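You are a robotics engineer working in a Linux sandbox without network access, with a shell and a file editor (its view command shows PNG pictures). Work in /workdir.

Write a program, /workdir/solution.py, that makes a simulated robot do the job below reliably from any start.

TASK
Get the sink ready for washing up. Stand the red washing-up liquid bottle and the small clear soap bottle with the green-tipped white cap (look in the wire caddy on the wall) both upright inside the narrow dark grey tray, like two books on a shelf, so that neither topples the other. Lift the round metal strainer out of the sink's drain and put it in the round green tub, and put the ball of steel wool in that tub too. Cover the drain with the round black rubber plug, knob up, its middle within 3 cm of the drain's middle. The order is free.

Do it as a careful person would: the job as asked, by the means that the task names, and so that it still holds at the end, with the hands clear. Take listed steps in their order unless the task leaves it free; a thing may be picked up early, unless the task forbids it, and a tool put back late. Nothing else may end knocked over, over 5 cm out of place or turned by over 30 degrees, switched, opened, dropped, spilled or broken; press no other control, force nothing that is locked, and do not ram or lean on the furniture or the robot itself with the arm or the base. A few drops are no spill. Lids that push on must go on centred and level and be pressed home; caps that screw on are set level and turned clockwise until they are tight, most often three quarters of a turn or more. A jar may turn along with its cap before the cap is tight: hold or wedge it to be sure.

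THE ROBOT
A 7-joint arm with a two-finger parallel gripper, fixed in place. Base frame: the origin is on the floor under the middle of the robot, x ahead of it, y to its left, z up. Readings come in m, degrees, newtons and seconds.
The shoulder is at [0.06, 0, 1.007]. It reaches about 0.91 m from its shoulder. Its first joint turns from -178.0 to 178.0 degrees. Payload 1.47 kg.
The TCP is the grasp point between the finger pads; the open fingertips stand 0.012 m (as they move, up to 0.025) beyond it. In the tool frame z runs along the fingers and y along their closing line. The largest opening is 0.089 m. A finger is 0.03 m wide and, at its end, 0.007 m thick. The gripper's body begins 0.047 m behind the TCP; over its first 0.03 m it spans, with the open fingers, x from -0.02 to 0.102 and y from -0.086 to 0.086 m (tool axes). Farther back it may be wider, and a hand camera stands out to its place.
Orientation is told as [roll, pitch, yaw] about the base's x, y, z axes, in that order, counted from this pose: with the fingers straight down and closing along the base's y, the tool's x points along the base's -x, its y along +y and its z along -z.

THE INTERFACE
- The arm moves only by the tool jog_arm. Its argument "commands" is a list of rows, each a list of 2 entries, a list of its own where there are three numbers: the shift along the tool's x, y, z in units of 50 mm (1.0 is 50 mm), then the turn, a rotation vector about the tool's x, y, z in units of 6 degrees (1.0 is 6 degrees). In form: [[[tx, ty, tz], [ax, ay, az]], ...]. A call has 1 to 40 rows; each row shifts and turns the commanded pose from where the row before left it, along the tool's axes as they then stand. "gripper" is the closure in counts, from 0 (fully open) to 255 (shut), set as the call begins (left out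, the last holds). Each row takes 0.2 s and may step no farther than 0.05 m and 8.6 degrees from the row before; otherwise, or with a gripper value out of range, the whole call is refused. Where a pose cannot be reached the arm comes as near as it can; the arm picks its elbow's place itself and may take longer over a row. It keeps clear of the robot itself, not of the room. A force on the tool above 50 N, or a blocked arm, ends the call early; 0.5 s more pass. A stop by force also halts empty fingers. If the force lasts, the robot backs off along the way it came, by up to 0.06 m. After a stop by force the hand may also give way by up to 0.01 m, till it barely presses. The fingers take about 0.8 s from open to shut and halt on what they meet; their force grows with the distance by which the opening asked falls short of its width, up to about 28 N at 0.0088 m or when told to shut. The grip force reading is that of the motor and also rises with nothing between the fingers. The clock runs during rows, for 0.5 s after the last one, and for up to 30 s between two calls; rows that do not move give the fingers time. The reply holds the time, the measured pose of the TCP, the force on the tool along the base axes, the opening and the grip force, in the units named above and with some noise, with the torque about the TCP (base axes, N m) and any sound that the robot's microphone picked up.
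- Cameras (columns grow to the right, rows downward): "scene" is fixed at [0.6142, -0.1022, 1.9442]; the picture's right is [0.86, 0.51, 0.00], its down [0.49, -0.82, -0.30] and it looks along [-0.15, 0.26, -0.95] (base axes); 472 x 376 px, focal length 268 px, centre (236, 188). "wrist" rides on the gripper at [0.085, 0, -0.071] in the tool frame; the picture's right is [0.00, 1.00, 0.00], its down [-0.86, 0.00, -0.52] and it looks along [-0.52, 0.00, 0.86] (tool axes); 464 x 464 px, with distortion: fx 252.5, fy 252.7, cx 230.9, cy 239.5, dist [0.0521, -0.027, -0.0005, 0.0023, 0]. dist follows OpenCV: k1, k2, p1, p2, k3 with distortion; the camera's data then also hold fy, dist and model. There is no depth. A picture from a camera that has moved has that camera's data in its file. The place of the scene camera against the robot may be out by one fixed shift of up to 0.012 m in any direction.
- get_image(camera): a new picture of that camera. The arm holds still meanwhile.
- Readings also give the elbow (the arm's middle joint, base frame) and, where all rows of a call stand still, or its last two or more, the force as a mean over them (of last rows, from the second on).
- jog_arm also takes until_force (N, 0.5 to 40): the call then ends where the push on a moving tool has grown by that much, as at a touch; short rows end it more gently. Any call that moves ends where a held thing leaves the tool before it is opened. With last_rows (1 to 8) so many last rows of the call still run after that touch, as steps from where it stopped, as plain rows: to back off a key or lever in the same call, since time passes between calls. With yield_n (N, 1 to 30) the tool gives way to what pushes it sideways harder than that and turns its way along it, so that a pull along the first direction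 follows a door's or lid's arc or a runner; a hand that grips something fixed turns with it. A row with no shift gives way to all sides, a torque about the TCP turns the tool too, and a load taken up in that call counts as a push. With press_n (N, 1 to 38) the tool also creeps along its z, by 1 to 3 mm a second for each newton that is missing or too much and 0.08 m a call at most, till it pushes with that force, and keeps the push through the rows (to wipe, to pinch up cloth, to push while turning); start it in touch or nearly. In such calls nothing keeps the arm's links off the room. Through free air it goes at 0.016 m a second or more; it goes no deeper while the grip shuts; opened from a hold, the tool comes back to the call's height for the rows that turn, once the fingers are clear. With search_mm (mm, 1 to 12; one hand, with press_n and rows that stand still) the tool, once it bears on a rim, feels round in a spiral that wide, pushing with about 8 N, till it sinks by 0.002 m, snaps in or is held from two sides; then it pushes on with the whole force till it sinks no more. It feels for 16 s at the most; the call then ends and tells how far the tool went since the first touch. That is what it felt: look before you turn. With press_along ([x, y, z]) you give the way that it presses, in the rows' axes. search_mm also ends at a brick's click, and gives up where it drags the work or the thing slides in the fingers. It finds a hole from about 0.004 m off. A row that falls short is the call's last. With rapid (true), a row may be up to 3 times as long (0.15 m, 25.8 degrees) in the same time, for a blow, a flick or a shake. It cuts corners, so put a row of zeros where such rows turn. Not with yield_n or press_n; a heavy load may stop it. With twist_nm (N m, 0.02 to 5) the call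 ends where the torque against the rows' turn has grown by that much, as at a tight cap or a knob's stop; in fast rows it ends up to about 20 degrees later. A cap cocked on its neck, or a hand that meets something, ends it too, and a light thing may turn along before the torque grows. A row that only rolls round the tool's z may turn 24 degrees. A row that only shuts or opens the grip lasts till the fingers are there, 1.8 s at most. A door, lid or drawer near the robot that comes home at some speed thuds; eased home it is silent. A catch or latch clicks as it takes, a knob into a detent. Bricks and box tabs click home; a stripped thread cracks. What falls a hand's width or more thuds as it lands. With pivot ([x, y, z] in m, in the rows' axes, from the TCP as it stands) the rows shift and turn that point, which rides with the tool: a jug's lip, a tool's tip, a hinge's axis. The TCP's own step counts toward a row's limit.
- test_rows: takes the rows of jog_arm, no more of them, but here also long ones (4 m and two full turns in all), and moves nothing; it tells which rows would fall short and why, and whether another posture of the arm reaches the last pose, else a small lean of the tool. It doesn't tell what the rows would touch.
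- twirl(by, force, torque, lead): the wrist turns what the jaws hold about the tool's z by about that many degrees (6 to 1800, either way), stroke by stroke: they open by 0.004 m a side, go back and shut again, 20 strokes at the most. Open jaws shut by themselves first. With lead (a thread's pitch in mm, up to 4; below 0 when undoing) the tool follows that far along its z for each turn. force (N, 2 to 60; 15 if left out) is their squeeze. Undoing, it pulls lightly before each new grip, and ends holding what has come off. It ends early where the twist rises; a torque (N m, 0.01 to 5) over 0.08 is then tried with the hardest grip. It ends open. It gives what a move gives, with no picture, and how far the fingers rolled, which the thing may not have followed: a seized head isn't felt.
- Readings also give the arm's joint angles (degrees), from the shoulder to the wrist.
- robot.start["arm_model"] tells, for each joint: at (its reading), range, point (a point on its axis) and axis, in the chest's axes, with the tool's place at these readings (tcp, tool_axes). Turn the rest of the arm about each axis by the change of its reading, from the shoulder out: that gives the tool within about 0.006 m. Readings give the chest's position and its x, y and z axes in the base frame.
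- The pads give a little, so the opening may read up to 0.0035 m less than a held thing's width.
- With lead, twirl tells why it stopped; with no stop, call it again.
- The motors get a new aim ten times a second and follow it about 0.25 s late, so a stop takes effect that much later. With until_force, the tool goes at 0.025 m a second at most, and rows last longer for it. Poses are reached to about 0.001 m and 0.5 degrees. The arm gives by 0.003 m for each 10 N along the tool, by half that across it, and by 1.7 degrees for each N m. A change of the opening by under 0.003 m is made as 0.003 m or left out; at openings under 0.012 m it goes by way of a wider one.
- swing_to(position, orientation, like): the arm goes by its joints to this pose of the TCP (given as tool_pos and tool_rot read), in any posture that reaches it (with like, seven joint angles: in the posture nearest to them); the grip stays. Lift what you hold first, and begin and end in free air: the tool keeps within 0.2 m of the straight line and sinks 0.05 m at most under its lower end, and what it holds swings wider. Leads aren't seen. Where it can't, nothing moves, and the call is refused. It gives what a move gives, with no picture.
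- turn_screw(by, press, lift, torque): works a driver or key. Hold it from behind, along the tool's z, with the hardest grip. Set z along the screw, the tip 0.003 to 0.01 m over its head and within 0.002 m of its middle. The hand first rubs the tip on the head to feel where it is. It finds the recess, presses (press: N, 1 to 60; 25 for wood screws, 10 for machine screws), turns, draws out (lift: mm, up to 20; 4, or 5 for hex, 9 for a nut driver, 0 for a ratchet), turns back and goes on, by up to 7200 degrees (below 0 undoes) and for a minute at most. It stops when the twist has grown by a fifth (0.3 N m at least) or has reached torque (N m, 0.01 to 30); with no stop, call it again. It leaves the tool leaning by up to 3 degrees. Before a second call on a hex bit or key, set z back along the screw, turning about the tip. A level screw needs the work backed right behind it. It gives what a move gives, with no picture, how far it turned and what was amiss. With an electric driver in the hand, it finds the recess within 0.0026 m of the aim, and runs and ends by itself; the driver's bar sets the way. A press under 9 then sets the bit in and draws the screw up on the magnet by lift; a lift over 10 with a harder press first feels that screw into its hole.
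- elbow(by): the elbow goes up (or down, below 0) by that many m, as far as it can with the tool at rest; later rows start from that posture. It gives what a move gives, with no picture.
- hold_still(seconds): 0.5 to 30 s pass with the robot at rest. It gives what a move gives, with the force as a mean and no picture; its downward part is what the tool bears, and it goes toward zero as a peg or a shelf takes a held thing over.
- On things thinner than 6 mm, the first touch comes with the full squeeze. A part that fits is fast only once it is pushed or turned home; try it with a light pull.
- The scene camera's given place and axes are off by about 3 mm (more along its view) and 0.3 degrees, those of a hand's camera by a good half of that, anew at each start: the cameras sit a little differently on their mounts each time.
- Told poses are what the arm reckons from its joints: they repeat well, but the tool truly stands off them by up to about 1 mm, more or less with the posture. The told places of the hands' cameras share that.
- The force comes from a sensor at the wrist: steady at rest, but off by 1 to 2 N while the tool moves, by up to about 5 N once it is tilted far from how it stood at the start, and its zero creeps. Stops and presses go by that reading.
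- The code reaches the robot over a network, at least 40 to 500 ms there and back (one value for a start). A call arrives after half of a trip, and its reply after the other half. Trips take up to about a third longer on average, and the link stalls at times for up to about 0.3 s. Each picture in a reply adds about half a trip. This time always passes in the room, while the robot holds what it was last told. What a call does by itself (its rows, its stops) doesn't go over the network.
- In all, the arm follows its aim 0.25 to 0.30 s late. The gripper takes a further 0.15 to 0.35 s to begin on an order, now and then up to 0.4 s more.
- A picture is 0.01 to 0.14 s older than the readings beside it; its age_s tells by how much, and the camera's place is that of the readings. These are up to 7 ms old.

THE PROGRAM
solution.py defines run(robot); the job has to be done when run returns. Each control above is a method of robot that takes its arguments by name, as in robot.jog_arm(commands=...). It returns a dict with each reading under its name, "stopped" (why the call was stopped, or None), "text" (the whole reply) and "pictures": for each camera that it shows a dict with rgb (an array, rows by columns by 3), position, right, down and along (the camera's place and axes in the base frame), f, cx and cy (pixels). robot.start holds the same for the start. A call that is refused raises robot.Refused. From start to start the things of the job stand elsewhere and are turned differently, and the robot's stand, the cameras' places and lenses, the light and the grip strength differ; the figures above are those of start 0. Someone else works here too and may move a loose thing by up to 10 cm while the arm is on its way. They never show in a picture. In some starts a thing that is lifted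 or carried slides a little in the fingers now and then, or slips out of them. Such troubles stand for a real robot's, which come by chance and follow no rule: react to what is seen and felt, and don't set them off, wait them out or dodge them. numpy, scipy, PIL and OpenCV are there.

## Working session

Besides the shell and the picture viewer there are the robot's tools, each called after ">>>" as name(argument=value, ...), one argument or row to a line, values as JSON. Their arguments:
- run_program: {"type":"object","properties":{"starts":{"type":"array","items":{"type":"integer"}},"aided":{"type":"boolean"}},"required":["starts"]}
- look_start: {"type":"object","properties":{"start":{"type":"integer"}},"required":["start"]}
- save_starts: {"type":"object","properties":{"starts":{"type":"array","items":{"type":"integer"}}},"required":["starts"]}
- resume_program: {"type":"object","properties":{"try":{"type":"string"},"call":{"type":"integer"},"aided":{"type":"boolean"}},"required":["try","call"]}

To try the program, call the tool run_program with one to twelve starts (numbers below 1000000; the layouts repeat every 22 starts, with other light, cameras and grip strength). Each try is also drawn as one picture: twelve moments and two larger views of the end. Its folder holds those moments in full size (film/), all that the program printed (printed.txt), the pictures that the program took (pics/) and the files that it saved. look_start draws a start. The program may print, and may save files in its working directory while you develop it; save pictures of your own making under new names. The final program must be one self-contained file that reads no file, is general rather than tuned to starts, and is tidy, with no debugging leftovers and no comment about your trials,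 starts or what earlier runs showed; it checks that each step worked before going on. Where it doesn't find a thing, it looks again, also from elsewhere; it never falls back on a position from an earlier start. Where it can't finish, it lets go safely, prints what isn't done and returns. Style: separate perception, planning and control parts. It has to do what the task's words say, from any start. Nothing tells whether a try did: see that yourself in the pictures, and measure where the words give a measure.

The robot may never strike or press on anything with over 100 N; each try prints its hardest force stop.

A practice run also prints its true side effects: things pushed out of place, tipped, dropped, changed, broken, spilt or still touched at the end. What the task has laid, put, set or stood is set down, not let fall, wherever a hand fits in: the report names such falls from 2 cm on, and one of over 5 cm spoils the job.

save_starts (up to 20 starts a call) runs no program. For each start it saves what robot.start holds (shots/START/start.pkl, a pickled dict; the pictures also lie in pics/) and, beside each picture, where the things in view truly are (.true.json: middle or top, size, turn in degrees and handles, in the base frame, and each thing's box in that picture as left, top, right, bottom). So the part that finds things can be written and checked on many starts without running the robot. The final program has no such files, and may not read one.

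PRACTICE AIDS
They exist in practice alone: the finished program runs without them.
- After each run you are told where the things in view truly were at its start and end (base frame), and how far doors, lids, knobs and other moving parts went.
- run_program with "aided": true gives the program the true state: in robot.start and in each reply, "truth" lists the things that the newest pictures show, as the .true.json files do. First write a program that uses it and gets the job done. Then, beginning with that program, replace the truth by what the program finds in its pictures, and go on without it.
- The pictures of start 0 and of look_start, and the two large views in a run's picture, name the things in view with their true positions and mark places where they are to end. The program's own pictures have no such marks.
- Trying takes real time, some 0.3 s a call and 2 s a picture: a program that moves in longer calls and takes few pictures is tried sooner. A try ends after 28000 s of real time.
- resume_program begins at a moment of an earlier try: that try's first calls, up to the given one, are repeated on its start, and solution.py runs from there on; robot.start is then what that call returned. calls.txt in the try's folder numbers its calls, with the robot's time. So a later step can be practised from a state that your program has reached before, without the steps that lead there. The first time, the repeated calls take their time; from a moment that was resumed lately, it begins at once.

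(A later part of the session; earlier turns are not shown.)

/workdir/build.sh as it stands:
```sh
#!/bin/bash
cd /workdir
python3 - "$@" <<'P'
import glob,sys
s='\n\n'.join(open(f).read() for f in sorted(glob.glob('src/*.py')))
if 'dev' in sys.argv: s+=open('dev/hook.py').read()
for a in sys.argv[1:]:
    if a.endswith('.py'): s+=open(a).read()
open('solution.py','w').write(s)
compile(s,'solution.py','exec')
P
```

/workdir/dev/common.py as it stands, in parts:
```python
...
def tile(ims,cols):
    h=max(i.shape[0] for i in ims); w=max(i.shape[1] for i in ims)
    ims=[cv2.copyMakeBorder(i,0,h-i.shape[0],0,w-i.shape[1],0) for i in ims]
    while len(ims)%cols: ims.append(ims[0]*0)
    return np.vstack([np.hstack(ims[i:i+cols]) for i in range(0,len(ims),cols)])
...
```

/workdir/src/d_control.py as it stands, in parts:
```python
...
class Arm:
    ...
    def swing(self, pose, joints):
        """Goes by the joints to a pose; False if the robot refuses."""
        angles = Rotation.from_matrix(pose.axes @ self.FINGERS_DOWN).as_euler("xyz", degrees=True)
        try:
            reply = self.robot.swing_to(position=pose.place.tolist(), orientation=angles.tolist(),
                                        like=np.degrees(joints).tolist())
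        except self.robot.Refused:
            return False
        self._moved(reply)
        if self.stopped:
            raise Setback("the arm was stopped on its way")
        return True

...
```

>>> run_program(
  starts=[64,65,66,67,68,69,70,71,72,73,74,75],
)

```text
start 64: the program ran to its end; ended at 265 s after 149 calls; force stops 0; side effects: none; picture: runs/033_start64/film.png
truly, at the start (base frame, m): washing-up liquid bottle middle [0.324, -0.496, 0.921], turned -12.0 degrees; door tray top [0.483, -0.351, 0.824], turned -101.0 degrees; dish soap bottle middle [0.745, 0.15, 0.995], turned -90.0 degrees; drain strainer middle [0.547, 0.097, 0.629], turned -90.0 degrees; small plastic tub middle [0.322, -0.642, 0.852], turned -10.0 degrees; steel scourer middle [0.5, -0.56, 0.835], turned -90.0 degrees; sink plug middle [0.286, -0.293, 0.835], turned -15.0 degrees; plug hole top [0.547, 0.097, 0.654], turned -90.0 degrees; cap of the red washing-up liquid bottle middle [0.324, -0.496, 1.018], turned -12.0 degrees; storage tray middle [0.483, -0.351, 0.861], turned -101.0 degrees; rubber band end middle [0.629, -0.134, 0.985]; microfibre towel middle [0.73, -0.177, 1.189], its own corners [[0.743, -0.121, 1.033], [0.744, -0.23, 1.072], [0.718, -0.218, 1.079], [0.717, -0.147, 1.063]], 6% lying open; swivel spout middle [0.626, -0.107, 0.958], turned to 41.0 degrees (shut 41.0, open 0.0); rubber band middle [0.666, -0.07, 1.026]
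truly, at the end (base frame, m): washing-up liquid bottle middle [0.475, -0.396, 0.925], turned 81.0 degrees; door tray top [0.483, -0.351, 0.824], turned -101.0 degrees; dish soap bottle middle [0.492, -0.301, 0.875], turned -103.0 degrees; drain strainer middle [0.314, -0.636, 0.851], turned -143.0 degrees; small plastic tub middle [0.322, -0.643, 0.852], turned -9.0 degrees; steel scourer middle [0.339, -0.673, 0.839], turned -42.0 degrees; sink plug middle [0.551, 0.099, 0.669], turned 9.0 degrees; plug hole top [0.547, 0.097, 0.654], turned -90.0 degrees; cap of the red washing-up liquid bottle middle [0.475, -0.396, 1.022], turned 81.0 degrees; soap bottle cap middle [0.492, -0.301, 0.932], turned -103.0 degrees; storage tray middle [0.483, -0.351, 0.861], turned -101.0 degrees; swivel spout middle [0.626, -0.107, 0.958], turned to 41.0 degrees (shut 41.0, open 0.0); wire utensil holder middle [0.672, -0.372, 0.935], turned -90.0 degrees; rubber band middle [0.666, -0.07, 1.026]; microfibre towel middle [0.73, -0.177, 1.189], its own corners [[0.743, -0.121, 1.033], [0.744, -0.23, 1.072], [0.718, -0.218, 1.079], [0.717, -0.147, 1.063]], 6% lying open; mixer lever middle [0.7, -0.04, 1.071], turned to -0.0 degrees (shut 0.0, open 24.0)
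truly, parts that move: swivel spout turns from 41 (shut) to 0 (open) degrees: 41 at the start, 41 to 41 on the way, 41 at the end; mixer lever turns from 0 (shut) to 24 (open) degrees: -0 at the start, -0 to -0 on the way, -0 at the end; filter tap knob turns from 0 (shut) to 90 (open) degrees: -0 at the start, -0 to -0 on the way, -0 at the end; hot-cold swing of the mixer lever turns from 41 (shut) to -41 (open) degrees: 41 at the start, 41 to 41 on the way, 41 at the end; top drawer of the right unit slides from 0 (shut) to 455 (open) mm: 0 at the start, 0 to 0 on the way, 0 at the end; second drawer of the right unit slides from 0 (shut) to 455 (open) mm: 0 at the start, 0 to 0 on the way, 0 at the end

start 65: the program ran to its end; ended at 268 s after 153 calls; force stops 0; side effects: none; picture: runs/033_start65/film.png
truly, at the start (base frame, m): washing-up liquid bottle middle [0.377, -0.511, 0.921], turned -167.0 degrees; door tray top [0.63, -0.416, 0.824], turned 86.0 degrees; dish soap bottle middle [0.845, 0.1, 0.995], turned -90.0 degrees; drain strainer middle [0.647, 0.047, 0.629], turned -90.0 degrees; small plastic tub middle [0.412, -0.71, 0.852], turned -72.0 degrees; steel scourer middle [0.6, -0.61, 0.835], turned -90.0 degrees; sink plug middle [0.45, -0.369, 0.835], turned 20.0 degrees; plug hole top [0.647, 0.047, 0.654], turned -90.0 degrees; rubber band middle [0.766, -0.12, 1.026]; rubber band middle [0.769, -0.117, 1.025]; mixer lever middle [0.8, -0.09, 1.071], turned to -0.0 degrees (shut 0.0, open 24.0); rubber band middle [0.774, -0.113, 1.025]; dish brush middle [0.806, 0.189, 1.222], turned -90.0 degrees; rubber band middle [0.777, -0.11, 1.025]; rubber band middle [0.78, -0.107, 1.025]; rubber band middle [0.783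, -0.105, 1.024]
truly, at the end (base frame, m): washing-up liquid bottle middle [0.631, -0.447, 0.925], turned -96.0 degrees; dish soap bottle middle [0.634, -0.366, 0.875], turned -92.0 degrees; drain strainer middle [0.418, -0.706, 0.851], turned 129.0 degrees; small plastic tub middle [0.414, -0.713, 0.852], turned -72.0 degrees; steel scourer middle [0.432, -0.745, 0.839], turned -139.0 degrees; sink plug middle [0.649, 0.048, 0.669], turned 68.0 degrees; plug hole top [0.647, 0.047, 0.654], turned -90.0 degrees; cap of the red washing-up liquid bottle middle [0.631, -0.447, 1.022], turned -96.0 degrees; soap bottle cap middle [0.634, -0.366, 0.932], turned -92.0 degrees; storage tray middle [0.63, -0.416, 0.861], turned 86.0 degrees; wire utensil holder middle [0.772, -0.422, 0.935], turned -90.0 degrees; swivel spout middle [0.726, -0.157, 0.958], turned to 41.0 degrees (shut 41.0, open 0.0); microfibre towel middle [0.83, -0.227, 1.189], its own corners [[0.843, -0.171, 1.033], [0.844, -0.28, 1.072], [0.818, -0.268, 1.079], [0.817, -0.197, 1.063]], 6% lying open; cutting board middle [0.878, -0.45, 0.949], turned -90.0 degrees; mixer lever middle [0.8, -0.09, 1.071], turned to -0.0 degrees (shut 0.0, open 24.0); lace curtain middle [0.911, -0.478, 1.293], its own corners [[0.904, -0.246, 1.083], [0.909, -0.71, 1.084], [0.911, -0.705, 1.503], [0.9, -0.25, 1.503]], 4% lying open
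truly, parts that move: mixer lever turns from 0 (shut) to 24 (open) degrees: -0 at the start, -0 to -0 on the way, -0 at the end; swivel spout turns from 41 (shut) to 0 (open) degrees: 41 at the start, 41 to 41 on the way, 41 at the end; filter tap knob turns from 0 (shut) to 90 (open) degrees: -0 at the start, -0 to -0 on the way, -0 at the end; hot-cold swing of the mixer lever turns from 41 (shut) to -41 (open) degrees: 41 at the start, 41 to 41 on the way, 41 at the end; top drawer of the right unit slides from 0 (shut) to 455 (open) mm: 0 at the start, 0 to 0 on the way, 0 at the end

start 66: the program ran to its end; ended at 323 s after 151 calls; force stops 0; side effects: none; picture: runs/033_start66/film.png
truly, at the start (base frame, m): washing-up liquid bottle middle [0.597, -0.158, 0.921], turned 51.0 degrees; door tray top [0.648, 0.053, 0.824], turned -58.0 degrees; dish soap bottle middle [0.497, 0.647, 0.995], turned -84.0 degrees; drain strainer middle [0.389, 0.456, 0.629], turned -45.0 degrees; small plastic tub middle [0.772, -0.182, 0.852], turned -46.0 degrees; steel scourer middle [0.82, -0.042, 0.835], turned -45.0 degrees; sink plug middle [0.514, -0.056, 0.835], turned -74.0 degrees; plug hole top [0.389, 0.456, 0.654], turned -45.0 degrees; cap of the red washing-up liquid bottle middle [0.597, -0.158, 1.018], turned 51.0 degrees
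truly, at the end (base frame, m): washing-up liquid bottle middle [0.625, 0.09, 0.925], turned 125.0 degrees; door tray top [0.648, 0.053, 0.824], turned -58.0 degrees; dish soap bottle middle [0.676, 0.014, 0.875], turned 123.0 degrees; drain strainer middle [0.762, -0.184, 0.85], turned -89.0 degrees; small plastic tub middle [0.773, -0.182, 0.852], turned -46.0 degrees; steel scourer middle [0.808, -0.19, 0.839], turned -16.0 degrees; sink plug middle [0.39, 0.457, 0.669], turned -14.0 degrees; plug hole top [0.389, 0.456, 0.654], turned -45.0 degrees; cap of the red washing-up liquid bottle middle [0.625, 0.09, 1.022], turned 125.0 degrees; soap bottle cap middle [0.676, 0.014, 0.932], turned 123.0 degrees; storage tray middle [0.648, 0.053, 0.861], turned -58.0 degrees; swivel spout middle [0.588, 0.367, 0.958], turned to 41.0 degrees (shut 41.0, open 0.0); wire utensil holder middle [0.809, 0.212, 0.935], turned -45.0 degrees; microfibre towel middle [0.712, 0.391, 1.189], its own corners [[0.681, 0.44, 1.033], [0.759, 0.363, 1.072], [0.732, 0.354, 1.079], [0.681, 0.404, 1.063]], 6% lying open; mixer lever middle [0.594, 0.468, 1.071], turned to -0.0 degrees (shut 0.0, open 24.0); cutting board middle [0.904, 0.268, 0.949], turned -45.0 degrees
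truly, parts that move: swivel spout turns from 41 (shut) to 0 (open) degrees: 41 at the start, 41 to 41 on the way, 41 at the end; mixer lever turns from 0 (shut) to 24 (open) degrees: -0 at the start, -0 to -0 on the way, -0 at the end; filter tap knob turns from 0 (shut) to 90 (open) degrees: -0 at the start, -0 to -0 on the way, -0 at the end; top drawer of the right unit slides from 0 (shut) to 455 (open) mm: 0 at the start, 0 to 0 on the way, 0 at the end

start 67: the program ran to its end; ended at 334 s after 194 calls; force stops 0; side effects: none; picture: runs/033_start67/film.png
truly, at the start (base frame, m): washing-up liquid bottle middle [0.358, -0.505, 0.921], turned 10.0 degrees; door tray top [0.536, -0.378, 0.824], turned 99.0 degrees; dish soap bottle middle [0.795, 0.1, 0.995], turned -90.0 degrees; drain strainer middle [0.597, 0.047, 0.629], turned -90.0 degrees; small plastic tub middle [0.384, -0.685, 0.852], turned -33.0 degrees; steel scourer middle [0.55, -0.61, 0.835], turned -90.0 degrees; sink plug middle [0.354, -0.348, 0.835], turned -67.0 degrees; plug hole top [0.597, 0.047, 0.654], turned -90.0 degrees; rubber band middle [0.716, -0.12, 1.026]; rubber band middle [0.719, -0.117, 1.025]; rubber band end middle [0.679, -0.184, 0.985]; rubber band middle [0.724, -0.113, 1.025]; mixer lever middle [0.75, -0.09, 1.071], turned to -0.0 degrees (shut 0.0, open 24.0); rubber band middle [0.727, -0.11, 1.025]; rubber band middle [0.73, -0.107, 1.025]; rubber band middle [0.733, -0.105, 1.024]
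truly, at the end (base frame, m): washing-up liquid bottle middle [0.544, -0.421, 0.925], turned 98.0 degrees; door tray top [0.536, -0.378, 0.824], turned 99.0 degrees; dish soap bottle middle [0.528, -0.332, 0.875], turned -81.0 degrees; drain strainer middle [0.372, -0.676, 0.851], turned -149.0 degrees; small plastic tub middle [0.384, -0.685, 0.852], turned -33.0 degrees; steel scourer middle [0.399, -0.713, 0.839], turned -60.0 degrees; sink plug middle [0.6, 0.047, 0.669], turned -13.0 degrees; plug hole top [0.597, 0.047, 0.654], turned -90.0 degrees; cap of the red washing-up liquid bottle middle [0.544, -0.421, 1.022], turned 98.0 degrees; soap bottle cap middle [0.528, -0.332, 0.932], turned -81.0 degrees; storage tray middle [0.536, -0.378, 0.861], turned 99.0 degrees; swivel spout middle [0.676, -0.157, 0.958], turned to 41.0 degrees (shut 41.0, open 0.0); rubber band middle [0.719, -0.117, 1.025]; microfibre towel middle [0.78, -0.227, 1.189], its own corners [[0.793, -0.171, 1.033], [0.794, -0.28, 1.072], [0.768, -0.268, 1.079], [0.767, -0.197, 1.063]], 6% lying open; wire utensil holder middle [0.722, -0.422, 0.935], turned -90.0 degrees; mixer lever middle [0.75, -0.09, 1.071], turned to -0.0 degrees (shut 0.0, open 24.0)
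truly, parts that move: mixer lever turns from 0 (shut) to 24 (open) degrees: -0 at the start, -0 to -0 on the way, -0 at the end; swivel spout turns from 41 (shut) to 0 (open) degrees: 41 at the start, 41 to 41 on the way, 41 at the end; filter tap knob turns from 0 (shut) to 90 (open) degrees: -0 at the start, -0 to -0 on the way, -0 at the end; hot-cold swing of the mixer lever turns from 41 (shut) to -41 (open) degrees: 41 at the start, 41 to 41 on the way, 41 at the end

start 68: the program ran to its end; ended at 314 s after 153 calls; force stops 0; side effects: none; picture: runs/033_start68/film.png
truly, at the start (base frame, m): washing-up liquid bottle middle [0.357, -0.571, 0.921], turned 89.0 degrees; door tray top [0.475, -0.449, 0.824], turned 114.0 degrees; dish soap bottle middle [0.745, 0.05, 0.995], turned -90.0 degrees; drain strainer middle [0.547, -0.003, 0.629], turned -90.0 degrees; small plastic tub middle [0.317, -0.722, 0.852], turned -18.0 degrees; steel scourer middle [0.5, -0.66, 0.835], turned -90.0 degrees; sink plug middle [0.316, -0.446, 0.835], turned -85.0 degrees; plug hole top [0.547, -0.003, 0.654], turned -90.0 degrees; cap of the red washing-up liquid bottle middle [0.357, -0.571, 1.018], turned 89.0 degrees
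truly, at the end (base frame, m): washing-up liquid bottle middle [0.455, -0.407, 0.925], turned 114.0 degrees; door tray top [0.475, -0.449, 0.824], turned 114.0 degrees; dish soap bottle middle [0.494, -0.496, 0.875], turned 112.0 degrees; drain strainer middle [0.315, -0.713, 0.85], turned -166.0 degrees; small plastic tub middle [0.317, -0.722, 0.852], turned -18.0 degrees; steel scourer middle [0.326, -0.758, 0.839], turned -115.0 degrees; sink plug middle [0.55, -0.001, 0.669], turned -24.0 degrees; cap of the red washing-up liquid bottle middle [0.455, -0.407, 1.022], turned 114.0 degrees; soap bottle cap middle [0.494, -0.496, 0.932], turned 112.0 degrees; storage tray middle [0.475, -0.449, 0.861], turned 114.0 degrees; swivel spout middle [0.626, -0.207, 0.958], turned to 41.0 degrees (shut 41.0, open 0.0); wire utensil holder middle [0.672, -0.472, 0.935], turned -90.0 degrees; rubber band middle [0.666, -0.17, 1.026]; microfibre towel middle [0.73, -0.277, 1.189], its own corners [[0.743, -0.221, 1.033], [0.744, -0.33, 1.072], [0.718, -0.318, 1.079], [0.717, -0.247, 1.063]], 6% lying open; mixer lever middle [0.7, -0.14, 1.071], turned to -0.0 degrees (shut 0.0, open 24.0); cutting board middle [0.778, -0.5, 0.949], turned -90.0 degrees
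truly, parts that move: swivel spout turns from 41 (shut) to 0 (open) degrees: 41 at the start, 41 to 41 on the way, 41 at the end; filter tap knob turns from 0 (shut) to 90 (open) degrees: -0 at the start, -0 to -0 on the way, -0 at the end; mixer lever turns from 0 (shut) to 24 (open) degrees: -0 at the start, -0 to -0 on the way, -0 at the end; hot-cold swing of the mixer lever turns from 41 (shut) to -41 (open) degrees: 41 at the start, 41 to 41 on the way, 41 at the end; top drawer of the right unit slides from 0 (shut) to 455 (open) mm: 0 at the start, 0 to 0 on the way, 0 at the end; second drawer of the right unit slides from 0 (shut) to 455 (open) mm: 0 at the start, 0 to 0 on the way, 0 at the end

start 69: the program ran to its end; ended at 273 s after 150 calls; force stops 0; side effects: none; picture: runs/033_start69/film.png
truly, at the start (base frame, m): washing-up liquid bottle middle [0.28, -0.569, 0.921], turned -32.0 degrees; door tray top [0.51, -0.423, 0.824], turned -93.0 degrees; dish soap bottle middle [0.757, 0.039, 0.995], turned 1.0 degrees; drain strainer middle [0.547, -0.003, 0.629], turned -90.0 degrees; small plastic tub middle [0.291, -0.721, 0.852], turned 0.0 degrees; steel scourer middle [0.476, -0.702, 0.835], turned 0.0 degrees; sink plug middle [0.28, -0.402, 0.835], turned 80.0 degrees; plug hole top [0.547, -0.003, 0.654], turned -90.0 degrees; cap of the red washing-up liquid bottle middle [0.28, -0.569, 1.018], turned -32.0 degrees; rubber band end middle [0.629, -0.234, 0.985]; swivel spout middle [0.626, -0.207, 0.958], turned to 41.0 degrees (shut 41.0, open 0.0); rubber band middle [0.666, -0.17, 1.026]; rubber band middle [0.669, -0.167, 1.025]; microfibre towel middle [0.73, -0.277, 1.189], its own corners [[0.743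, -0.221, 1.033], [0.744, -0.33, 1.072], [0.718, -0.318, 1.079], [0.717, -0.247, 1.063]], 6% lying open; rubber band middle [0.674, -0.163, 1.025]; rubber band middle [0.677, -0.16, 1.025]
truly, at the end (base frame, m): washing-up liquid bottle middle [0.511, -0.379, 0.925], turned 88.0 degrees; dish soap bottle middle [0.507, -0.472, 0.875], turned -100.0 degrees; drain strainer middle [0.281, -0.719, 0.85], turned -126.0 degrees; small plastic tub middle [0.291, -0.721, 0.852], turned 0.0 degrees; steel scourer middle [0.324, -0.74, 0.839], turned 64.0 degrees; sink plug middle [0.55, -0.002, 0.669], turned 141.0 degrees; plug hole top [0.547, -0.003, 0.654], turned -90.0 degrees; cap of the red washing-up liquid bottle middle [0.511, -0.379, 1.022], turned 88.0 degrees; soap bottle cap middle [0.507, -0.472, 0.932], turned -100.0 degrees; rubber band end middle [0.629, -0.234, 0.985]; storage tray middle [0.51, -0.423, 0.861], turned -93.0 degrees; swivel spout middle [0.626, -0.207, 0.958], turned to 41.0 degrees (shut 41.0, open 0.0); rubber band middle [0.666, -0.17, 1.026]; microfibre towel middle [0.73, -0.277, 1.189], its own corners [[0.743, -0.221, 1.033], [0.744, -0.33, 1.072], [0.718, -0.318, 1.079], [0.717, -0.247, 1.063]], 6% lying open; wire utensil holder middle [0.672, -0.472, 0.935], turned -90.0 degrees; mixer lever middle [0.7, -0.14, 1.071], turned to -0.0 degrees (shut 0.0, open 24.0)
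truly, parts that move: swivel spout turns from 41 (shut) to 0 (open) degrees: 41 at the start, 41 to 41 on the way, 41 at the end; mixer lever turns from 0 (shut) to 24 (open) degrees: -0 at the start, -0 to -0 on the way, -0 at the end; hot-cold swing of the mixer lever turns from 41 (shut) to -41 (open) degrees: 41 at the start, 41 to 41 on the way, 41 at the end; top drawer of the right unit slides from 0 (shut) to 455 (open) mm: 0 at the start, 0 to 0 on the way, 0 at the end

start 70: the program ran to its end; ended at 261 s after 150 calls; force stops 0; side effects: none; picture: runs/033_start70/film.png
truly, at the start (base frame, m): washing-up liquid bottle middle [0.329, -0.487, 0.921], turned 12.0 degrees; door tray top [0.578, -0.382, 0.824], turned -83.0 degrees; dish soap bottle middle [0.815, 0.098, 0.995], turned 82.0 degrees; drain strainer middle [0.597, 0.047, 0.629], turned -90.0 degrees; small plastic tub middle [0.43, -0.69, 0.852], turned -90.0 degrees; steel scourer middle [0.55, -0.61, 0.835], turned -90.0 degrees; sink plug middle [0.425, -0.355, 0.835], turned 76.0 degrees; plug hole top [0.597, 0.047, 0.654], turned -90.0 degrees; cap of the red washing-up liquid bottle middle [0.329, -0.487, 1.018], turned 12.0 degrees
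truly, at the end (base frame, m): washing-up liquid bottle middle [0.583, -0.429, 0.925], turned 97.0 degrees; door tray top [0.578, -0.382, 0.824], turned -83.0 degrees; dish soap bottle middle [0.572, -0.333, 0.875], turned 95.0 degrees; drain strainer middle [0.42, -0.693, 0.851], turned -136.0 degrees; small plastic tub middle [0.43, -0.69, 0.852], turned -90.0 degrees; steel scourer middle [0.461, -0.71, 0.839], turned -45.0 degrees; sink plug middle [0.598, 0.048, 0.669], turned 127.0 degrees; plug hole top [0.597, 0.047, 0.654], turned -90.0 degrees; cap of the red washing-up liquid bottle middle [0.583, -0.429, 1.022], turned 97.0 degrees; soap bottle cap middle [0.572, -0.333, 0.932], turned 95.0 degrees; rubber band end middle [0.679, -0.184, 0.985]; storage tray middle [0.578, -0.382, 0.861], turned -83.0 degrees; swivel spout middle [0.676, -0.157, 0.958], turned to 41.0 degrees (shut 41.0, open 0.0); microfibre towel middle [0.78, -0.227, 1.189], its own corners [[0.793, -0.171, 1.033], [0.794, -0.28, 1.072], [0.768, -0.268, 1.079], [0.767, -0.197, 1.063]], 6% lying open; wire utensil holder middle [0.722, -0.422, 0.935], turned -90.0 degrees; mixer lever middle [0.75, -0.09, 1.071], turned to -0.0 degrees (shut 0.0, open 24.0)
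truly, parts that move: swivel spout turns from 41 (shut) to 0 (open) degrees: 41 at the start, 41 to 41 on the way, 41 at the end; filter tap knob turns from 0 (shut) to 90 (open) degrees: -0 at the start, -0 to -0 on the way, -0 at the end; mixer lever turns from 0 (shut) to 24 (open) degrees: -0 at the start, -0 to -0 on the way, -0 at the end; top drawer of the right unit slides from 0 (shut) to 455 (open) mm: 0 at the start, 0 to 0 on the way, 0 at the end

start 71: the program ran to its end; ended at 264 s after 149 calls; force stops 0; side effects: none; picture: runs/033_start71/film.png
truly, at the start (base frame, m): washing-up liquid bottle middle [0.289, -0.475, 0.921], turned 166.0 degrees; door tray top [0.502, -0.432, 0.824], turned -85.0 degrees; dish soap bottle middle [0.745, 0.15, 0.995], turned -90.0 degrees; drain strainer middle [0.547, 0.097, 0.629], turned -90.0 degrees; small plastic tub middle [0.292, -0.621, 0.852], turned -113.0 degrees; steel scourer middle [0.454, -0.687, 0.835], turned 25.0 degrees; sink plug middle [0.334, -0.341, 0.835], turned -81.0 degrees; plug hole top [0.547, 0.097, 0.654], turned -90.0 degrees; cap of the red washing-up liquid bottle middle [0.289, -0.475, 1.018], turned 166.0 degrees
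truly, at the end (base frame, m): washing-up liquid bottle middle [0.504, -0.476, 0.925], turned -84.0 degrees; door tray top [0.502, -0.432, 0.824], turned -85.0 degrees; dish soap bottle middle [0.499, -0.383, 0.875], turned -83.0 degrees; drain strainer middle [0.282, -0.613, 0.85], turned -144.0 degrees; small plastic tub middle [0.292, -0.621, 0.852], turned -113.0 degrees; steel scourer middle [0.303, -0.656, 0.839], turned 15.0 degrees; sink plug middle [0.551, 0.099, 0.669], turned -20.0 degrees; plug hole top [0.547, 0.097, 0.654], turned -90.0 degrees; cap of the red washing-up liquid bottle middle [0.504, -0.476, 1.022], turned -84.0 degrees; soap bottle cap middle [0.499, -0.384, 0.932], turned -83.0 degrees; storage tray middle [0.502, -0.432, 0.861], turned -85.0 degrees; wire utensil holder middle [0.672, -0.372, 0.935], turned -90.0 degrees; swivel spout middle [0.626, -0.107, 0.958], turned to 41.0 degrees (shut 41.0, open 0.0); microfibre towel middle [0.73, -0.177, 1.189], its own corners [[0.743, -0.121, 1.033], [0.744, -0.23, 1.072], [0.718, -0.218, 1.079], [0.717, -0.147, 1.063]], 6% lying open; cutting board middle [0.778, -0.4, 0.949], turned -90.0 degrees; mixer lever middle [0.7, -0.04, 1.071], turned to -0.0 degrees (shut 0.0, open 24.0)
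truly, parts that move: swivel spout turns from 41 (shut) to 0 (open) degrees: 41 at the start, 41 to 41 on the way, 41 at the end; mixer lever turns from 0 (shut) to 24 (open) degrees: -0 at the start, -0 to -0 on the way, -0 at the end; filter tap knob turns from 0 (shut) to 90 (open) degrees: -0 at the start, -0 to -0 on the way, -0 at the end; hot-cold swing of the mixer lever turns from 41 (shut) to -41 (open) degrees: 41 at the start, 41 to 41 on the way, 41 at the end; top drawer of the right unit slides from 0 (shut) to 455 (open) mm: 0 at the start, 0 to 0 on the way, 0 at the end

start 72: the program ran to its end; ended at 287 s after 158 calls; force stops 0; side effects: none; picture: runs/033_start72/film.png
truly, at the start (base frame, m): washing-up liquid bottle middle [0.298, -0.538, 0.921], turned 20.0 degrees; door tray top [0.531, -0.489, 0.824], turned 91.0 degrees; dish soap bottle middle [0.745, 0.05, 0.995], turned -90.0 degrees; drain strainer middle [0.547, -0.003, 0.629], turned -90.0 degrees; small plastic tub middle [0.355, -0.754, 0.852], turned 111.0 degrees; steel scourer middle [0.5, -0.66, 0.835], turned -90.0 degrees; sink plug middle [0.365, -0.388, 0.835], turned 166.0 degrees; plug hole top [0.547, -0.003, 0.654], turned -90.0 degrees; cap of the red washing-up liquid bottle middle [0.298, -0.538, 1.018], turned 20.0 degrees; rubber band end middle [0.629, -0.233, 0.985]; swivel spout middle [0.626, -0.207, 0.958], turned to 41.0 degrees (shut 41.0, open 0.0); rubber band middle [0.666, -0.17, 1.026]; rubber band middle [0.669, -0.167, 1.025]; rubber band middle [0.674, -0.162, 1.025]; rubber band middle [0.677, -0.16, 1.025]; rubber band middle [0.68, -0.157, 1.025]
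truly, at the end (base frame, m): washing-up liquid bottle middle [0.535, -0.533, 0.925], turned 90.0 degrees; door tray top [0.531, -0.489, 0.824], turned 91.0 degrees; dish soap bottle middle [0.531, -0.438, 0.875], turned -91.0 degrees; drain strainer middle [0.35, -0.75, 0.867], turned 161.0 degrees; small plastic tub middle [0.355, -0.754, 0.852], turned 111.0 degrees; steel scourer middle [0.354, -0.752, 0.839], turned -19.0 degrees; sink plug middle [0.551, 0.0, 0.669], turned -141.0 degrees; plug hole top [0.547, -0.003, 0.654], turned -90.0 degrees; cap of the red washing-up liquid bottle middle [0.535, -0.533, 1.022], turned 90.0 degrees; soap bottle cap middle [0.531, -0.438, 0.932], turned -91.0 degrees; storage tray middle [0.531, -0.489, 0.861], turned 91.0 degrees; wire utensil holder middle [0.672, -0.472, 0.935], turned -90.0 degrees; swivel spout middle [0.626, -0.207, 0.958], turned to 41.0 degrees (shut 41.0, open 0.0); microfibre towel middle [0.73, -0.277, 1.189], its own corners [[0.743, -0.221, 1.033], [0.744, -0.33, 1.072], [0.718, -0.318, 1.079], [0.717, -0.246, 1.063]], 6% lying open; rubber band middle [0.666, -0.17, 1.026]; rubber band middle [0.669, -0.167, 1.025]
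truly, parts that move: swivel spout turns from 41 (shut) to 0 (open) degrees: 41 at the start, 41 to 41 on the way, 41 at the end; mixer lever turns from 0 (shut) to 24 (open) degrees: -0 at the start, -0 to -0 on the way, -0 at the end; hot-cold swing of the mixer lever turns from 41 (shut) to -41 (open) degrees: 41 at the start, 41 to 41 on the way, 41 at the end; top drawer of the right unit slides from 0 (shut) to 455 (open) mm: 0 at the start, 0 to 0 on the way, 0 at the end; filter tap knob turns from 0 (shut) to 90 (open) degrees: -0 at the start, -0 to -0 on the way, -0 at the end

start 73: the program ran to its end; ended at 386 s after 201 calls; force stops 0; side effects: none; picture: runs/033_start73/film.png
truly, at the start (base frame, m): washing-up liquid bottle middle [0.281, -0.521, 0.921], turned 85.0 degrees; door tray top [0.509, -0.439, 0.824], turned 119.0 degrees; dish soap bottle middle [0.76, 0.102, 0.995], turned -85.0 degrees; drain strainer middle [0.547, 0.047, 0.629], turned -90.0 degrees; small plastic tub middle [0.308, -0.699, 0.852], turned 26.0 degrees; steel scourer middle [0.483, -0.615, 0.835], turned 163.0 degrees; sink plug middle [0.338, -0.39, 0.835], turned 102.0 degrees; plug hole top [0.547, 0.047, 0.654], turned -90.0 degrees; cap of the red washing-up liquid bottle middle [0.281, -0.521, 1.018], turned 85.0 degrees
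truly, at the end (base frame, m): washing-up liquid bottle middle [0.534, -0.48, 0.925], turned 120.0 degrees; door tray top [0.509, -0.439, 0.824], turned 119.0 degrees; dish soap bottle middle [0.488, -0.396, 0.875], turned 111.0 degrees; drain strainer middle [0.303, -0.694, 0.847], turned -162.0 degrees; small plastic tub middle [0.31, -0.705, 0.852], turned 26.0 degrees; steel scourer middle [0.326, -0.741, 0.839], turned -176.0 degrees; sink plug middle [0.551, 0.046, 0.669], turned 152.0 degrees; plug hole top [0.547, 0.047, 0.654], turned -90.0 degrees; cap of the red washing-up liquid bottle middle [0.534, -0.48, 1.022], turned 120.0 degrees; soap bottle cap middle [0.488, -0.396, 0.932], turned 111.0 degrees; storage tray middle [0.509, -0.439, 0.861], turned 119.0 degrees; wire utensil holder middle [0.672, -0.422, 0.935], turned -90.0 degrees; swivel spout middle [0.626, -0.157, 0.958], turned to 41.0 degrees (shut 41.0, open 0.0); microfibre towel middle [0.73, -0.227, 1.189], its own corners [[0.743, -0.171, 1.033], [0.744, -0.28, 1.072], [0.718, -0.268, 1.079], [0.717, -0.197, 1.063]], 6% lying open; cutting board middle [0.778, -0.45, 0.949], turned -90.0 degrees; mixer lever middle [0.7, -0.09, 1.071], turned to -0.0 degrees (shut 0.0, open 24.0)
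truly, parts that move: swivel spout turns from 41 (shut) to 0 (open) degrees: 41 at the start, 41 to 41 on the way, 41 at the end; mixer lever turns from 0 (shut) to 24 (open) degrees: -0 at the start, -0 to -0 on the way, -0 at the end; top drawer of the right unit slides from 0 (shut) to 455 (open) mm: 0 at the start, 0 to 0 on the way, 0 at the end

start 74: the program ran to its end; ended at 273 s after 148 calls; force stops 0; side effects: none; picture: runs/033_start74/film.png
truly, at the start (base frame, m): washing-up liquid bottle middle [0.494, -0.049, 0.921], turned 40.0 degrees; door tray top [0.566, 0.17, 0.824], turned -45.0 degrees; dish soap bottle middle [0.385, 0.739, 0.995], turned -45.0 degrees; drain strainer middle [0.283, 0.562, 0.629], turned -45.0 degrees; small plastic tub middle [0.635, -0.138, 0.852], turned -2.0 degrees; steel scourer middle [0.745, -0.024, 0.835], turned -104.0 degrees; sink plug middle [0.403, 0.102, 0.835], turned -166.0 degrees; plug hole top [0.283, 0.562, 0.654], turned -45.0 degrees; cap of the red washing-up liquid bottle middle [0.494, -0.049, 1.018], turned 40.0 degrees
truly, at the end (base frame, m): washing-up liquid bottle middle [0.596, 0.139, 0.925], turned 136.0 degrees; door tray top [0.566, 0.17, 0.824], turned -45.0 degrees; dish soap bottle middle [0.531, 0.206, 0.875], turned -46.0 degrees; drain strainer middle [0.623, -0.143, 0.852], turned -97.0 degrees; small plastic tub middle [0.635, -0.138, 0.852], turned -2.0 degrees; steel scourer middle [0.665, -0.14, 0.839], turned -175.0 degrees; sink plug middle [0.284, 0.563, 0.669], turned -115.0 degrees; plug hole top [0.283, 0.562, 0.654], turned -45.0 degrees; cap of the red washing-up liquid bottle middle [0.596, 0.138, 1.022], turned 136.0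 degrees; soap bottle cap middle [0.531, 0.206, 0.932], turned -46.0 degrees; storage tray middle [0.566, 0.17, 0.861], turned -45.0 degrees; wire utensil holder middle [0.703, 0.318, 0.935], turned -45.0 degrees; swivel spout middle [0.482, 0.473, 0.958], turned to 41.0 degrees (shut 41.0, open 0.0); microfibre towel middle [0.606, 0.497, 1.189], its own corners [[0.575, 0.546, 1.033], [0.653, 0.469, 1.072], [0.626, 0.46, 1.079], [0.575, 0.51, 1.063]], 6% lying open; cutting board middle [0.797, 0.374, 0.949], turned -45.0 degrees; mixer lever middle [0.487, 0.574, 1.071], turned to -0.0 degrees (shut 0.0, open 24.0)
truly, parts that move: swivel spout turns from 41 (shut) to 0 (open) degrees: 41 at the start, 41 to 41 on the way, 41 at the end; mixer lever turns from 0 (shut) to 24 (open) degrees: -0 at the start, -0 to -0 on the way, -0 at the end; hot-cold swing of the mixer lever turns from 41 (shut) to -41 (open) degrees: 41 at the start, 41 to 41 on the way, 41 at the end; top drawer of the right unit slides from 0 (shut) to 455 (open) mm: 0 at the start, 0 to 0 on the way, 0 at the end; second drawer of the right unit slides from 0 (shut) to 455 (open) mm: 0 at the start, 0 to 0 on the way, 0 at the end

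start 75: the program ran to its end; ended at 293 s after 148 calls; force stops 0; side effects: none; picture: runs/033_start75/film.png
truly, at the start (base frame, m): washing-up liquid bottle middle [0.261, -0.403, 0.921], turned -37.0 degrees; door tray top [0.522, -0.324, 0.824], turned 105.0 degrees; dish soap bottle middle [0.745, 0.2, 0.995], turned -90.0 degrees; drain strainer middle [0.547, 0.147, 0.629], turned -90.0 degrees; small plastic tub middle [0.329, -0.623, 0.852], turned -96.0 degrees; steel scourer middle [0.5, -0.51, 0.835], turned -90.0 degrees; sink plug middle [0.318, -0.225, 0.836], turned -5.0 degrees; plug hole top [0.547, 0.147, 0.654], turned -90.0 degrees; rubber band end middle [0.629, -0.084, 0.985]; rubber band middle [0.666, -0.02, 1.026]; rubber band middle [0.669, -0.017, 1.025]; microfibre towel middle [0.73, -0.127, 1.189], its own corners [[0.743, -0.071, 1.033], [0.744, -0.18, 1.072], [0.718, -0.168, 1.079], [0.717, -0.097, 1.063]], 6% lying open; swivel spout middle [0.626, -0.057, 0.958], turned to 41.0 degrees (shut 41.0, open 0.0); rubber band middle [0.674, -0.013, 1.025]; rubber band middle [0.677, -0.01, 1.025]; rubber band middle [0.68, -0.007, 1.025]
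truly, at the end (base frame, m): washing-up liquid bottle middle [0.532, -0.363, 0.925], turned -71.0 degrees; door tray top [0.522, -0.324, 0.824], turned 105.0 degrees; dish soap bottle middle [0.509, -0.275, 0.875], turned -77.0 degrees; drain strainer middle [0.324, -0.611, 0.851], turned -171.0 degrees; small plastic tub middle [0.329, -0.624, 0.852], turned -96.0 degrees; steel scourer middle [0.339, -0.654, 0.839], turned -173.0 degrees; sink plug middle [0.55, 0.149, 0.669], turned 53.0 degrees; plug hole top [0.547, 0.147, 0.654], turned -90.0 degrees; cap of the red washing-up liquid bottle middle [0.532, -0.363, 1.022], turned -71.0 degrees; soap bottle cap middle [0.509, -0.275, 0.932], turned -77.0 degrees; storage tray middle [0.522, -0.324, 0.861], turned 105.0 degrees; wire utensil holder middle [0.672, -0.322, 0.935], turned -90.0 degrees; swivel spout middle [0.626, -0.057, 0.958], turned to 41.0 degrees (shut 41.0, open 0.0); microfibre towel middle [0.73, -0.127, 1.189], its own corners [[0.743, -0.071, 1.033], [0.744, -0.18, 1.072], [0.718, -0.168, 1.079], [0.717, -0.097, 1.063]], 6% lying open; cutting board middle [0.778, -0.35, 0.949], turned -90.0 degrees; mixer lever middle [0.7, 0.01, 1.071], turned to -0.0 degrees (shut 0.0, open 24.0)
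truly, parts that move: swivel spout turns from 41 (shut) to 0 (open) degrees: 41 at the start, 41 to 41 on the way, 41 at the end; mixer lever turns from 0 (shut) to 24 (open) degrees: -0 at the start, -0 to -0 on the way, -0 at the end; hot-cold swing of the mixer lever turns from 41 (shut) to -41 (open) degrees: 41 at the start, 41 to 41 on the way, 41 at the end
```

```bash
cd /workdir; cat runs/033_*/printed.txt | head; for s in 67 73; do echo == $s; ls runs/033_start$s/pics | grep -c png; awk '{print $4}' runs/033_start$s/calls.txt | sed 's/get_image/P/;s/swing_to/s/;s/jog_arm/j/' | tr -d '\n'; echo; done; ls runs/033_start67/pics | head -5; python3 - <<'E'
import glob,cv2,sys,numpy as np
sys.path.insert(0,'/workdir/dev')
from common import tile
for s in (67,73):
    fs=sorted(glob.glob(f'/workdir/runs/033_start{s}/pics/*wrist.png')); ims=[]
    for f in fs:
        im=cv2.resize(cv2.imread(f),(150,150),interpolation=cv2.INTER_AREA); cv2.putText(im,f.split('/')[-1][:3],(3,13),0,0.45,(0,255,255),1); ims.append(im)
    cv2.imwrite(f'/workdir/view/s{s}.png',tile(ims,10))
E
```

```text
== 67
51
PsPjsPsPsPsPjssPjssPjjPjjjjjjPjssPjsPsPsPsPjsPjjPjjjjjssPssPjjjjjjjPjsPjsPjjPjjjjjjsPsPjjjjjjjPjsPjsPjjPjjsPjsjjjjjjsPjsPjjPjjjjssPsPjjjjjPjsPjssPjjPjjjjsssPsPjjjjPjsPjsPjjPjjjjsssjjjjjPjsPssPsP
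== 73
51
PssPjsPsPsPsPjssPjsPjjPjjjjsPsPjjjjjPjsPjsssPjjPjjjjjssssPsPjjjjjjjPjsPjsPjjPjjjjjjPjsPjsPjjPjjjjjjjPjsPjsPjjPjjjjjjjPjsPjsPjjPjjjjjjsPssPjjjjjjjPjsPjssPjjPjjjjsssPsPjjjjPjsPjsPjjPjjjjsssjjjjjPjsPssPsP
000_scene.json
000_scene.png
000_wrist.json
000_wrist.png
001_scene.json
```

View /workdir/view/s67.png

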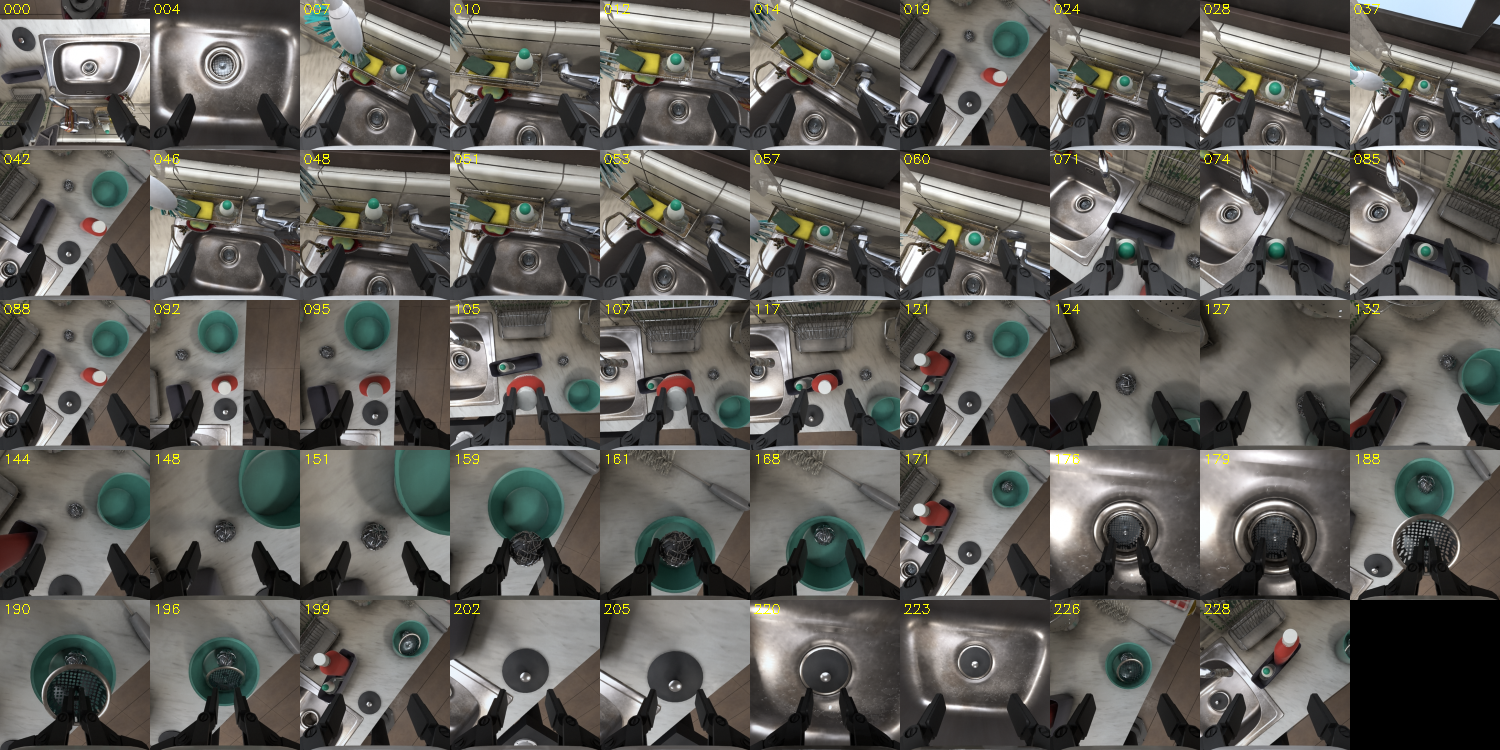

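View /workdir/view/s73.png

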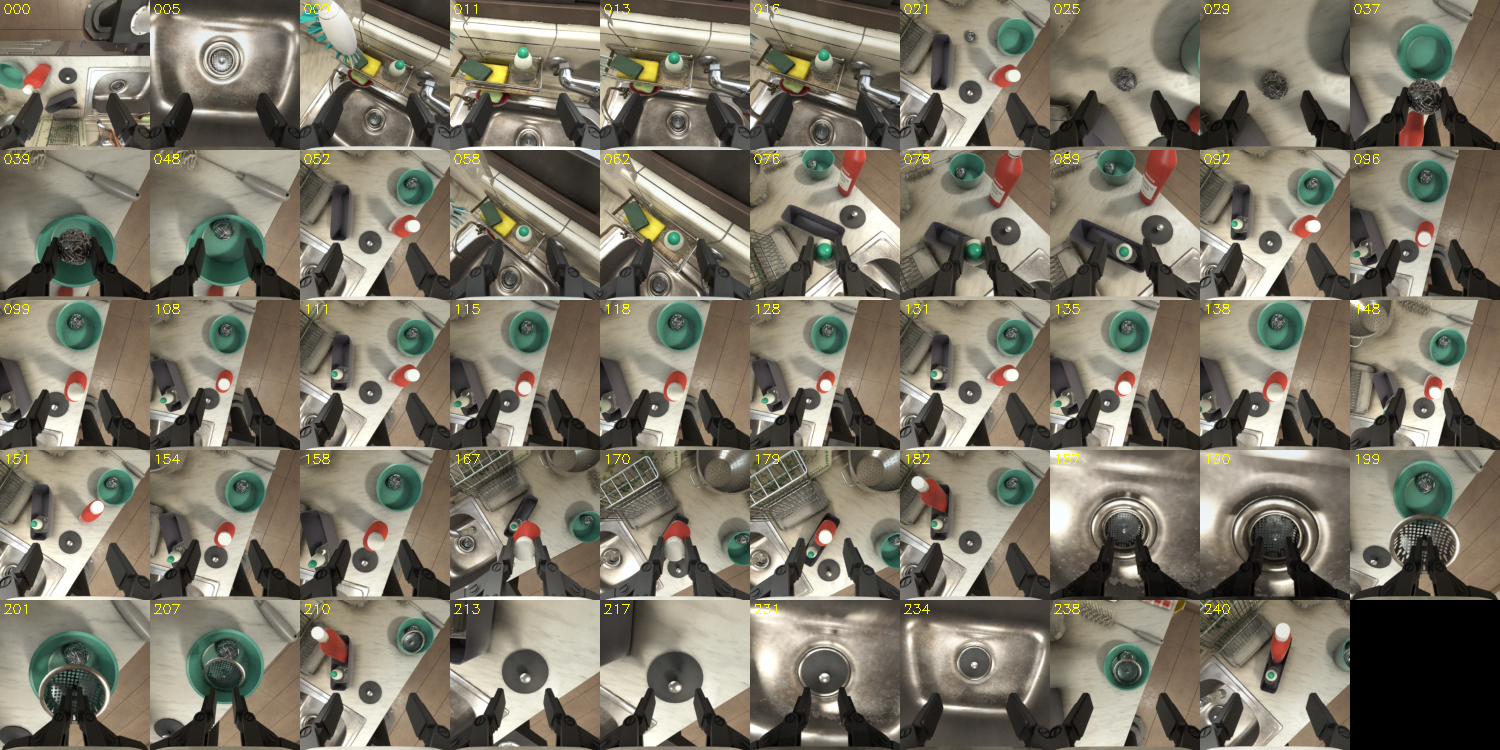

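```bash
cd /workdir; ./build.sh dev; echo built
```

```text
built
```

>>> run_program(
  starts=[73],
  aided=true,
)

```text
start 73: the program ran to its end; ended at 315 s after 163 calls; force stops 0; side effects: none; picture: runs/034_start73/film.png
truly, at the start (base frame, m): washing-up liquid bottle middle [0.281, -0.521, 0.921], turned 85.0 degrees; door tray top [0.509, -0.439, 0.824], turned 119.0 degrees; dish soap bottle middle [0.76, 0.102, 0.995], turned -85.0 degrees; drain strainer middle [0.547, 0.047, 0.629], turned -90.0 degrees; small plastic tub middle [0.308, -0.699, 0.852], turned 26.0 degrees; steel scourer middle [0.483, -0.615, 0.835], turned 163.0 degrees; sink plug middle [0.338, -0.39, 0.835], turned 102.0 degrees; plug hole top [0.547, 0.047, 0.654], turned -90.0 degrees; cap of the red washing-up liquid bottle middle [0.281, -0.521, 1.018], turned 85.0 degrees
truly, at the end (base frame, m): washing-up liquid bottle middle [0.533, -0.478, 0.925], turned 121.0 degrees; door tray top [0.509, -0.439, 0.824], turned 119.0 degrees; dish soap bottle middle [0.487, -0.396, 0.875], turned 114.0 degrees; drain strainer middle [0.301, -0.691, 0.852], turned -137.0 degrees; small plastic tub middle [0.311, -0.707, 0.852], turned 27.0 degrees; steel scourer middle [0.328, -0.742, 0.839], turned -174.0 degrees; sink plug middle [0.55, 0.048, 0.669], turned 163.0 degrees; plug hole top [0.547, 0.047, 0.654], turned -90.0 degrees; cap of the red washing-up liquid bottle middle [0.533, -0.478, 1.022], turned 121.0 degrees; soap bottle cap middle [0.487, -0.396, 0.932], turned 114.0 degrees; storage tray middle [0.509, -0.439, 0.861], turned 119.0 degrees; wire utensil holder middle [0.672, -0.422, 0.935], turned -90.0 degrees; swivel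 spout middle [0.626, -0.157, 0.958], turned to 41.0 degrees (shut 41.0, open 0.0); microfibre towel middle [0.73, -0.227, 1.189], its own corners [[0.743, -0.171, 1.033], [0.744, -0.28, 1.072], [0.718, -0.268, 1.079], [0.717, -0.197, 1.063]], 6% lying open; cutting board middle [0.778, -0.45, 0.949], turned -90.0 degrees; mixer lever middle [0.7, -0.09, 1.071], turned to -0.0 degrees (shut 0.0, open 24.0)
truly, parts that move: swivel spout turns from 41 (shut) to 0 (open) degrees: 41 at the start, 41 to 41 on the way, 41 at the end; mixer lever turns from 0 (shut) to 24 (open) degrees: -0 at the start, -0 to -0 on the way, -0 at the end; top drawer of the right unit slides from 0 (shut) to 455 (open) mm: 0 at the start, 0 to 0 on the way, 0 at the end
```

```bash
cd /workdir; ./build.sh; md5sum solution.py; grep -v "find\|pic " runs/034_start73/log.txt | cut -c1-230 | sed -n 1,70p
```

```text
78c252222153f0d60e8653bf0b7797a5  solution.py
   6.8 room err 4.0 0.4 0.0 yaw -0.1
  18.6 soap True err 2.9 0.4 -0.5 yaw 5.0 tilt 0
  18.6 searched soap
  25.2 order wool soap red strainer plug 1 cpu 4.8
  40.4 grasp wool az -85 lean 15 err 0.8 3.5 0.0
  48.4    jog_arm [0.4837, -0.6081, 0.8485] w 0.046 F [0.0, -0.1, -0.1]  
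  51.6 picked wool cpu 1.0
  55.9 lined wool az -70 lean 17 held err -1.2 4.0 -0.2 truetilt 2 tilt 2.4
  64.3 lowered True -3.5 mm
  66.7    REST wool [0.323, -0.734, 0.839] tilt 0
  69.1 placed wool cpu 0.6
  74.8 order soap red strainer plug 1 cpu 0.8
  89.8 grasp soap az 38 lean 48 err 0.3 -0.4 -0.5 yaw 5.0
  98.4    jog_arm [0.7552, 0.098, 1.0605] w 0.0316 F [-0.2, -0.3, 0.1]  
 104.7 picked soap cpu 0.4
 117.2 lined soap az -122 lean 48 held err 0.8 0.2 -0.4 yaw 5.4 tilt 0.1
 130.6    jog_arm [0.4908, -0.3905, 0.9409] w 0.0316 F [0.3, -0.2, 0.8]  stopped in row 11: TOUCH's l
 130.6 lowered True -0.6 mm
 133.3    REST soap [0.487, -0.396, 0.875] tilt 0
 135.8 placed soap cpu 0.7
 142.2 order red strainer plug 1 cpu 0.0
 152.6 grasp red az -77 lean 25 err 1.9 1.3 0.5 yaw -1.4
 162.4    jog_arm [0.2824, -0.5164, 1.0373] w 0.0304 F [0.0, -0.4, 0.3]  
 169.0 picked red cpu 0.7
 176.0 lined red az -40 lean 25 held err -0.3 1.5 -0.5 yaw -0.6 tilt 0.3
 189.6    jog_arm [0.5309, -0.4753, 1.0414] w 0.0304 F [0.1, -0.4, 0.3]  stopped in row 12: TOUCH's l
 189.6 lowered True 0.1 mm
 192.3    REST red [0.533, -0.478, 0.925] tilt 0
 194.7 placed red cpu 0.7
 200.0 order strainer plug 1 cpu 0.0
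 211.2 grasp strainer az 6 lean 10 err -1.1 -0.4 0.0
 219.2    jog_arm [0.5433, 0.0468, 0.6485] w 0.0076 F [0.1, -0.2, 0.3]  
 222.7 picked strainer cpu 0.5
 230.8 lined strainer az -41 lean 10 held err 0.1 0.8 0.6 tilt 0.1
 236.5    TRUTH tub [0.308, -0.699, 0.852] -> [0.311, -0.707, 0.852] yaw 26.0 27.0 tilt 0
 236.5    TRUTH wool [0.323, -0.734, 0.839] -> [0.328, -0.742, 0.839] yaw -176.0 -174.0 tilt 0
 237.8    jog_arm [0.2983, -0.6886, 0.8712] w 0.0076 F [0.2, 0.2, 1.5]  stopped in row 3: TOUCH's li
 237.8 lowered True 13.7 mm
 240.3    REST strainer [0.301, -0.691, 0.852] tilt 1
 242.7 placed strainer cpu 0.4
 249.1 order plug 1 cpu 0.0
 257.6    TRUTH plug [0.338, -0.39, 0.835] -> [0.342, -0.481, 0.835] yaw 102.0 99.0 tilt 0
 263.3 searched plug
 271.9 grasp plug az -59 lean 8 err 1.2 0.0 0.5
 280.0    jog_arm [0.3422, -0.4788, 0.8612] w 0.0168 F [-0.4, 0.1, 1.3]  
 282.4 picked plug cpu 0.8
 289.8 lined plug az 6 lean 8 held err 1.3 0.5 -0.4 tilt 0.2
 296.6    jog_arm [0.5489, 0.0475, 0.6941] w 0.0168 F [-0.7, -0.2, 0.7]  stopped in row 11: TOUCH's l
 296.6 lowered True -1.1 mm
 299.2    REST plug [0.55, 0.048, 0.669] tilt 0
 301.7 placed plug cpu 0.3
 314.8 inspected, lost: set()
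 314.8 END cpu 17 undone [] {'wool': 1, 'soap': 1, 'red': 1, 'strainer': 1, 'plug': 1}
```

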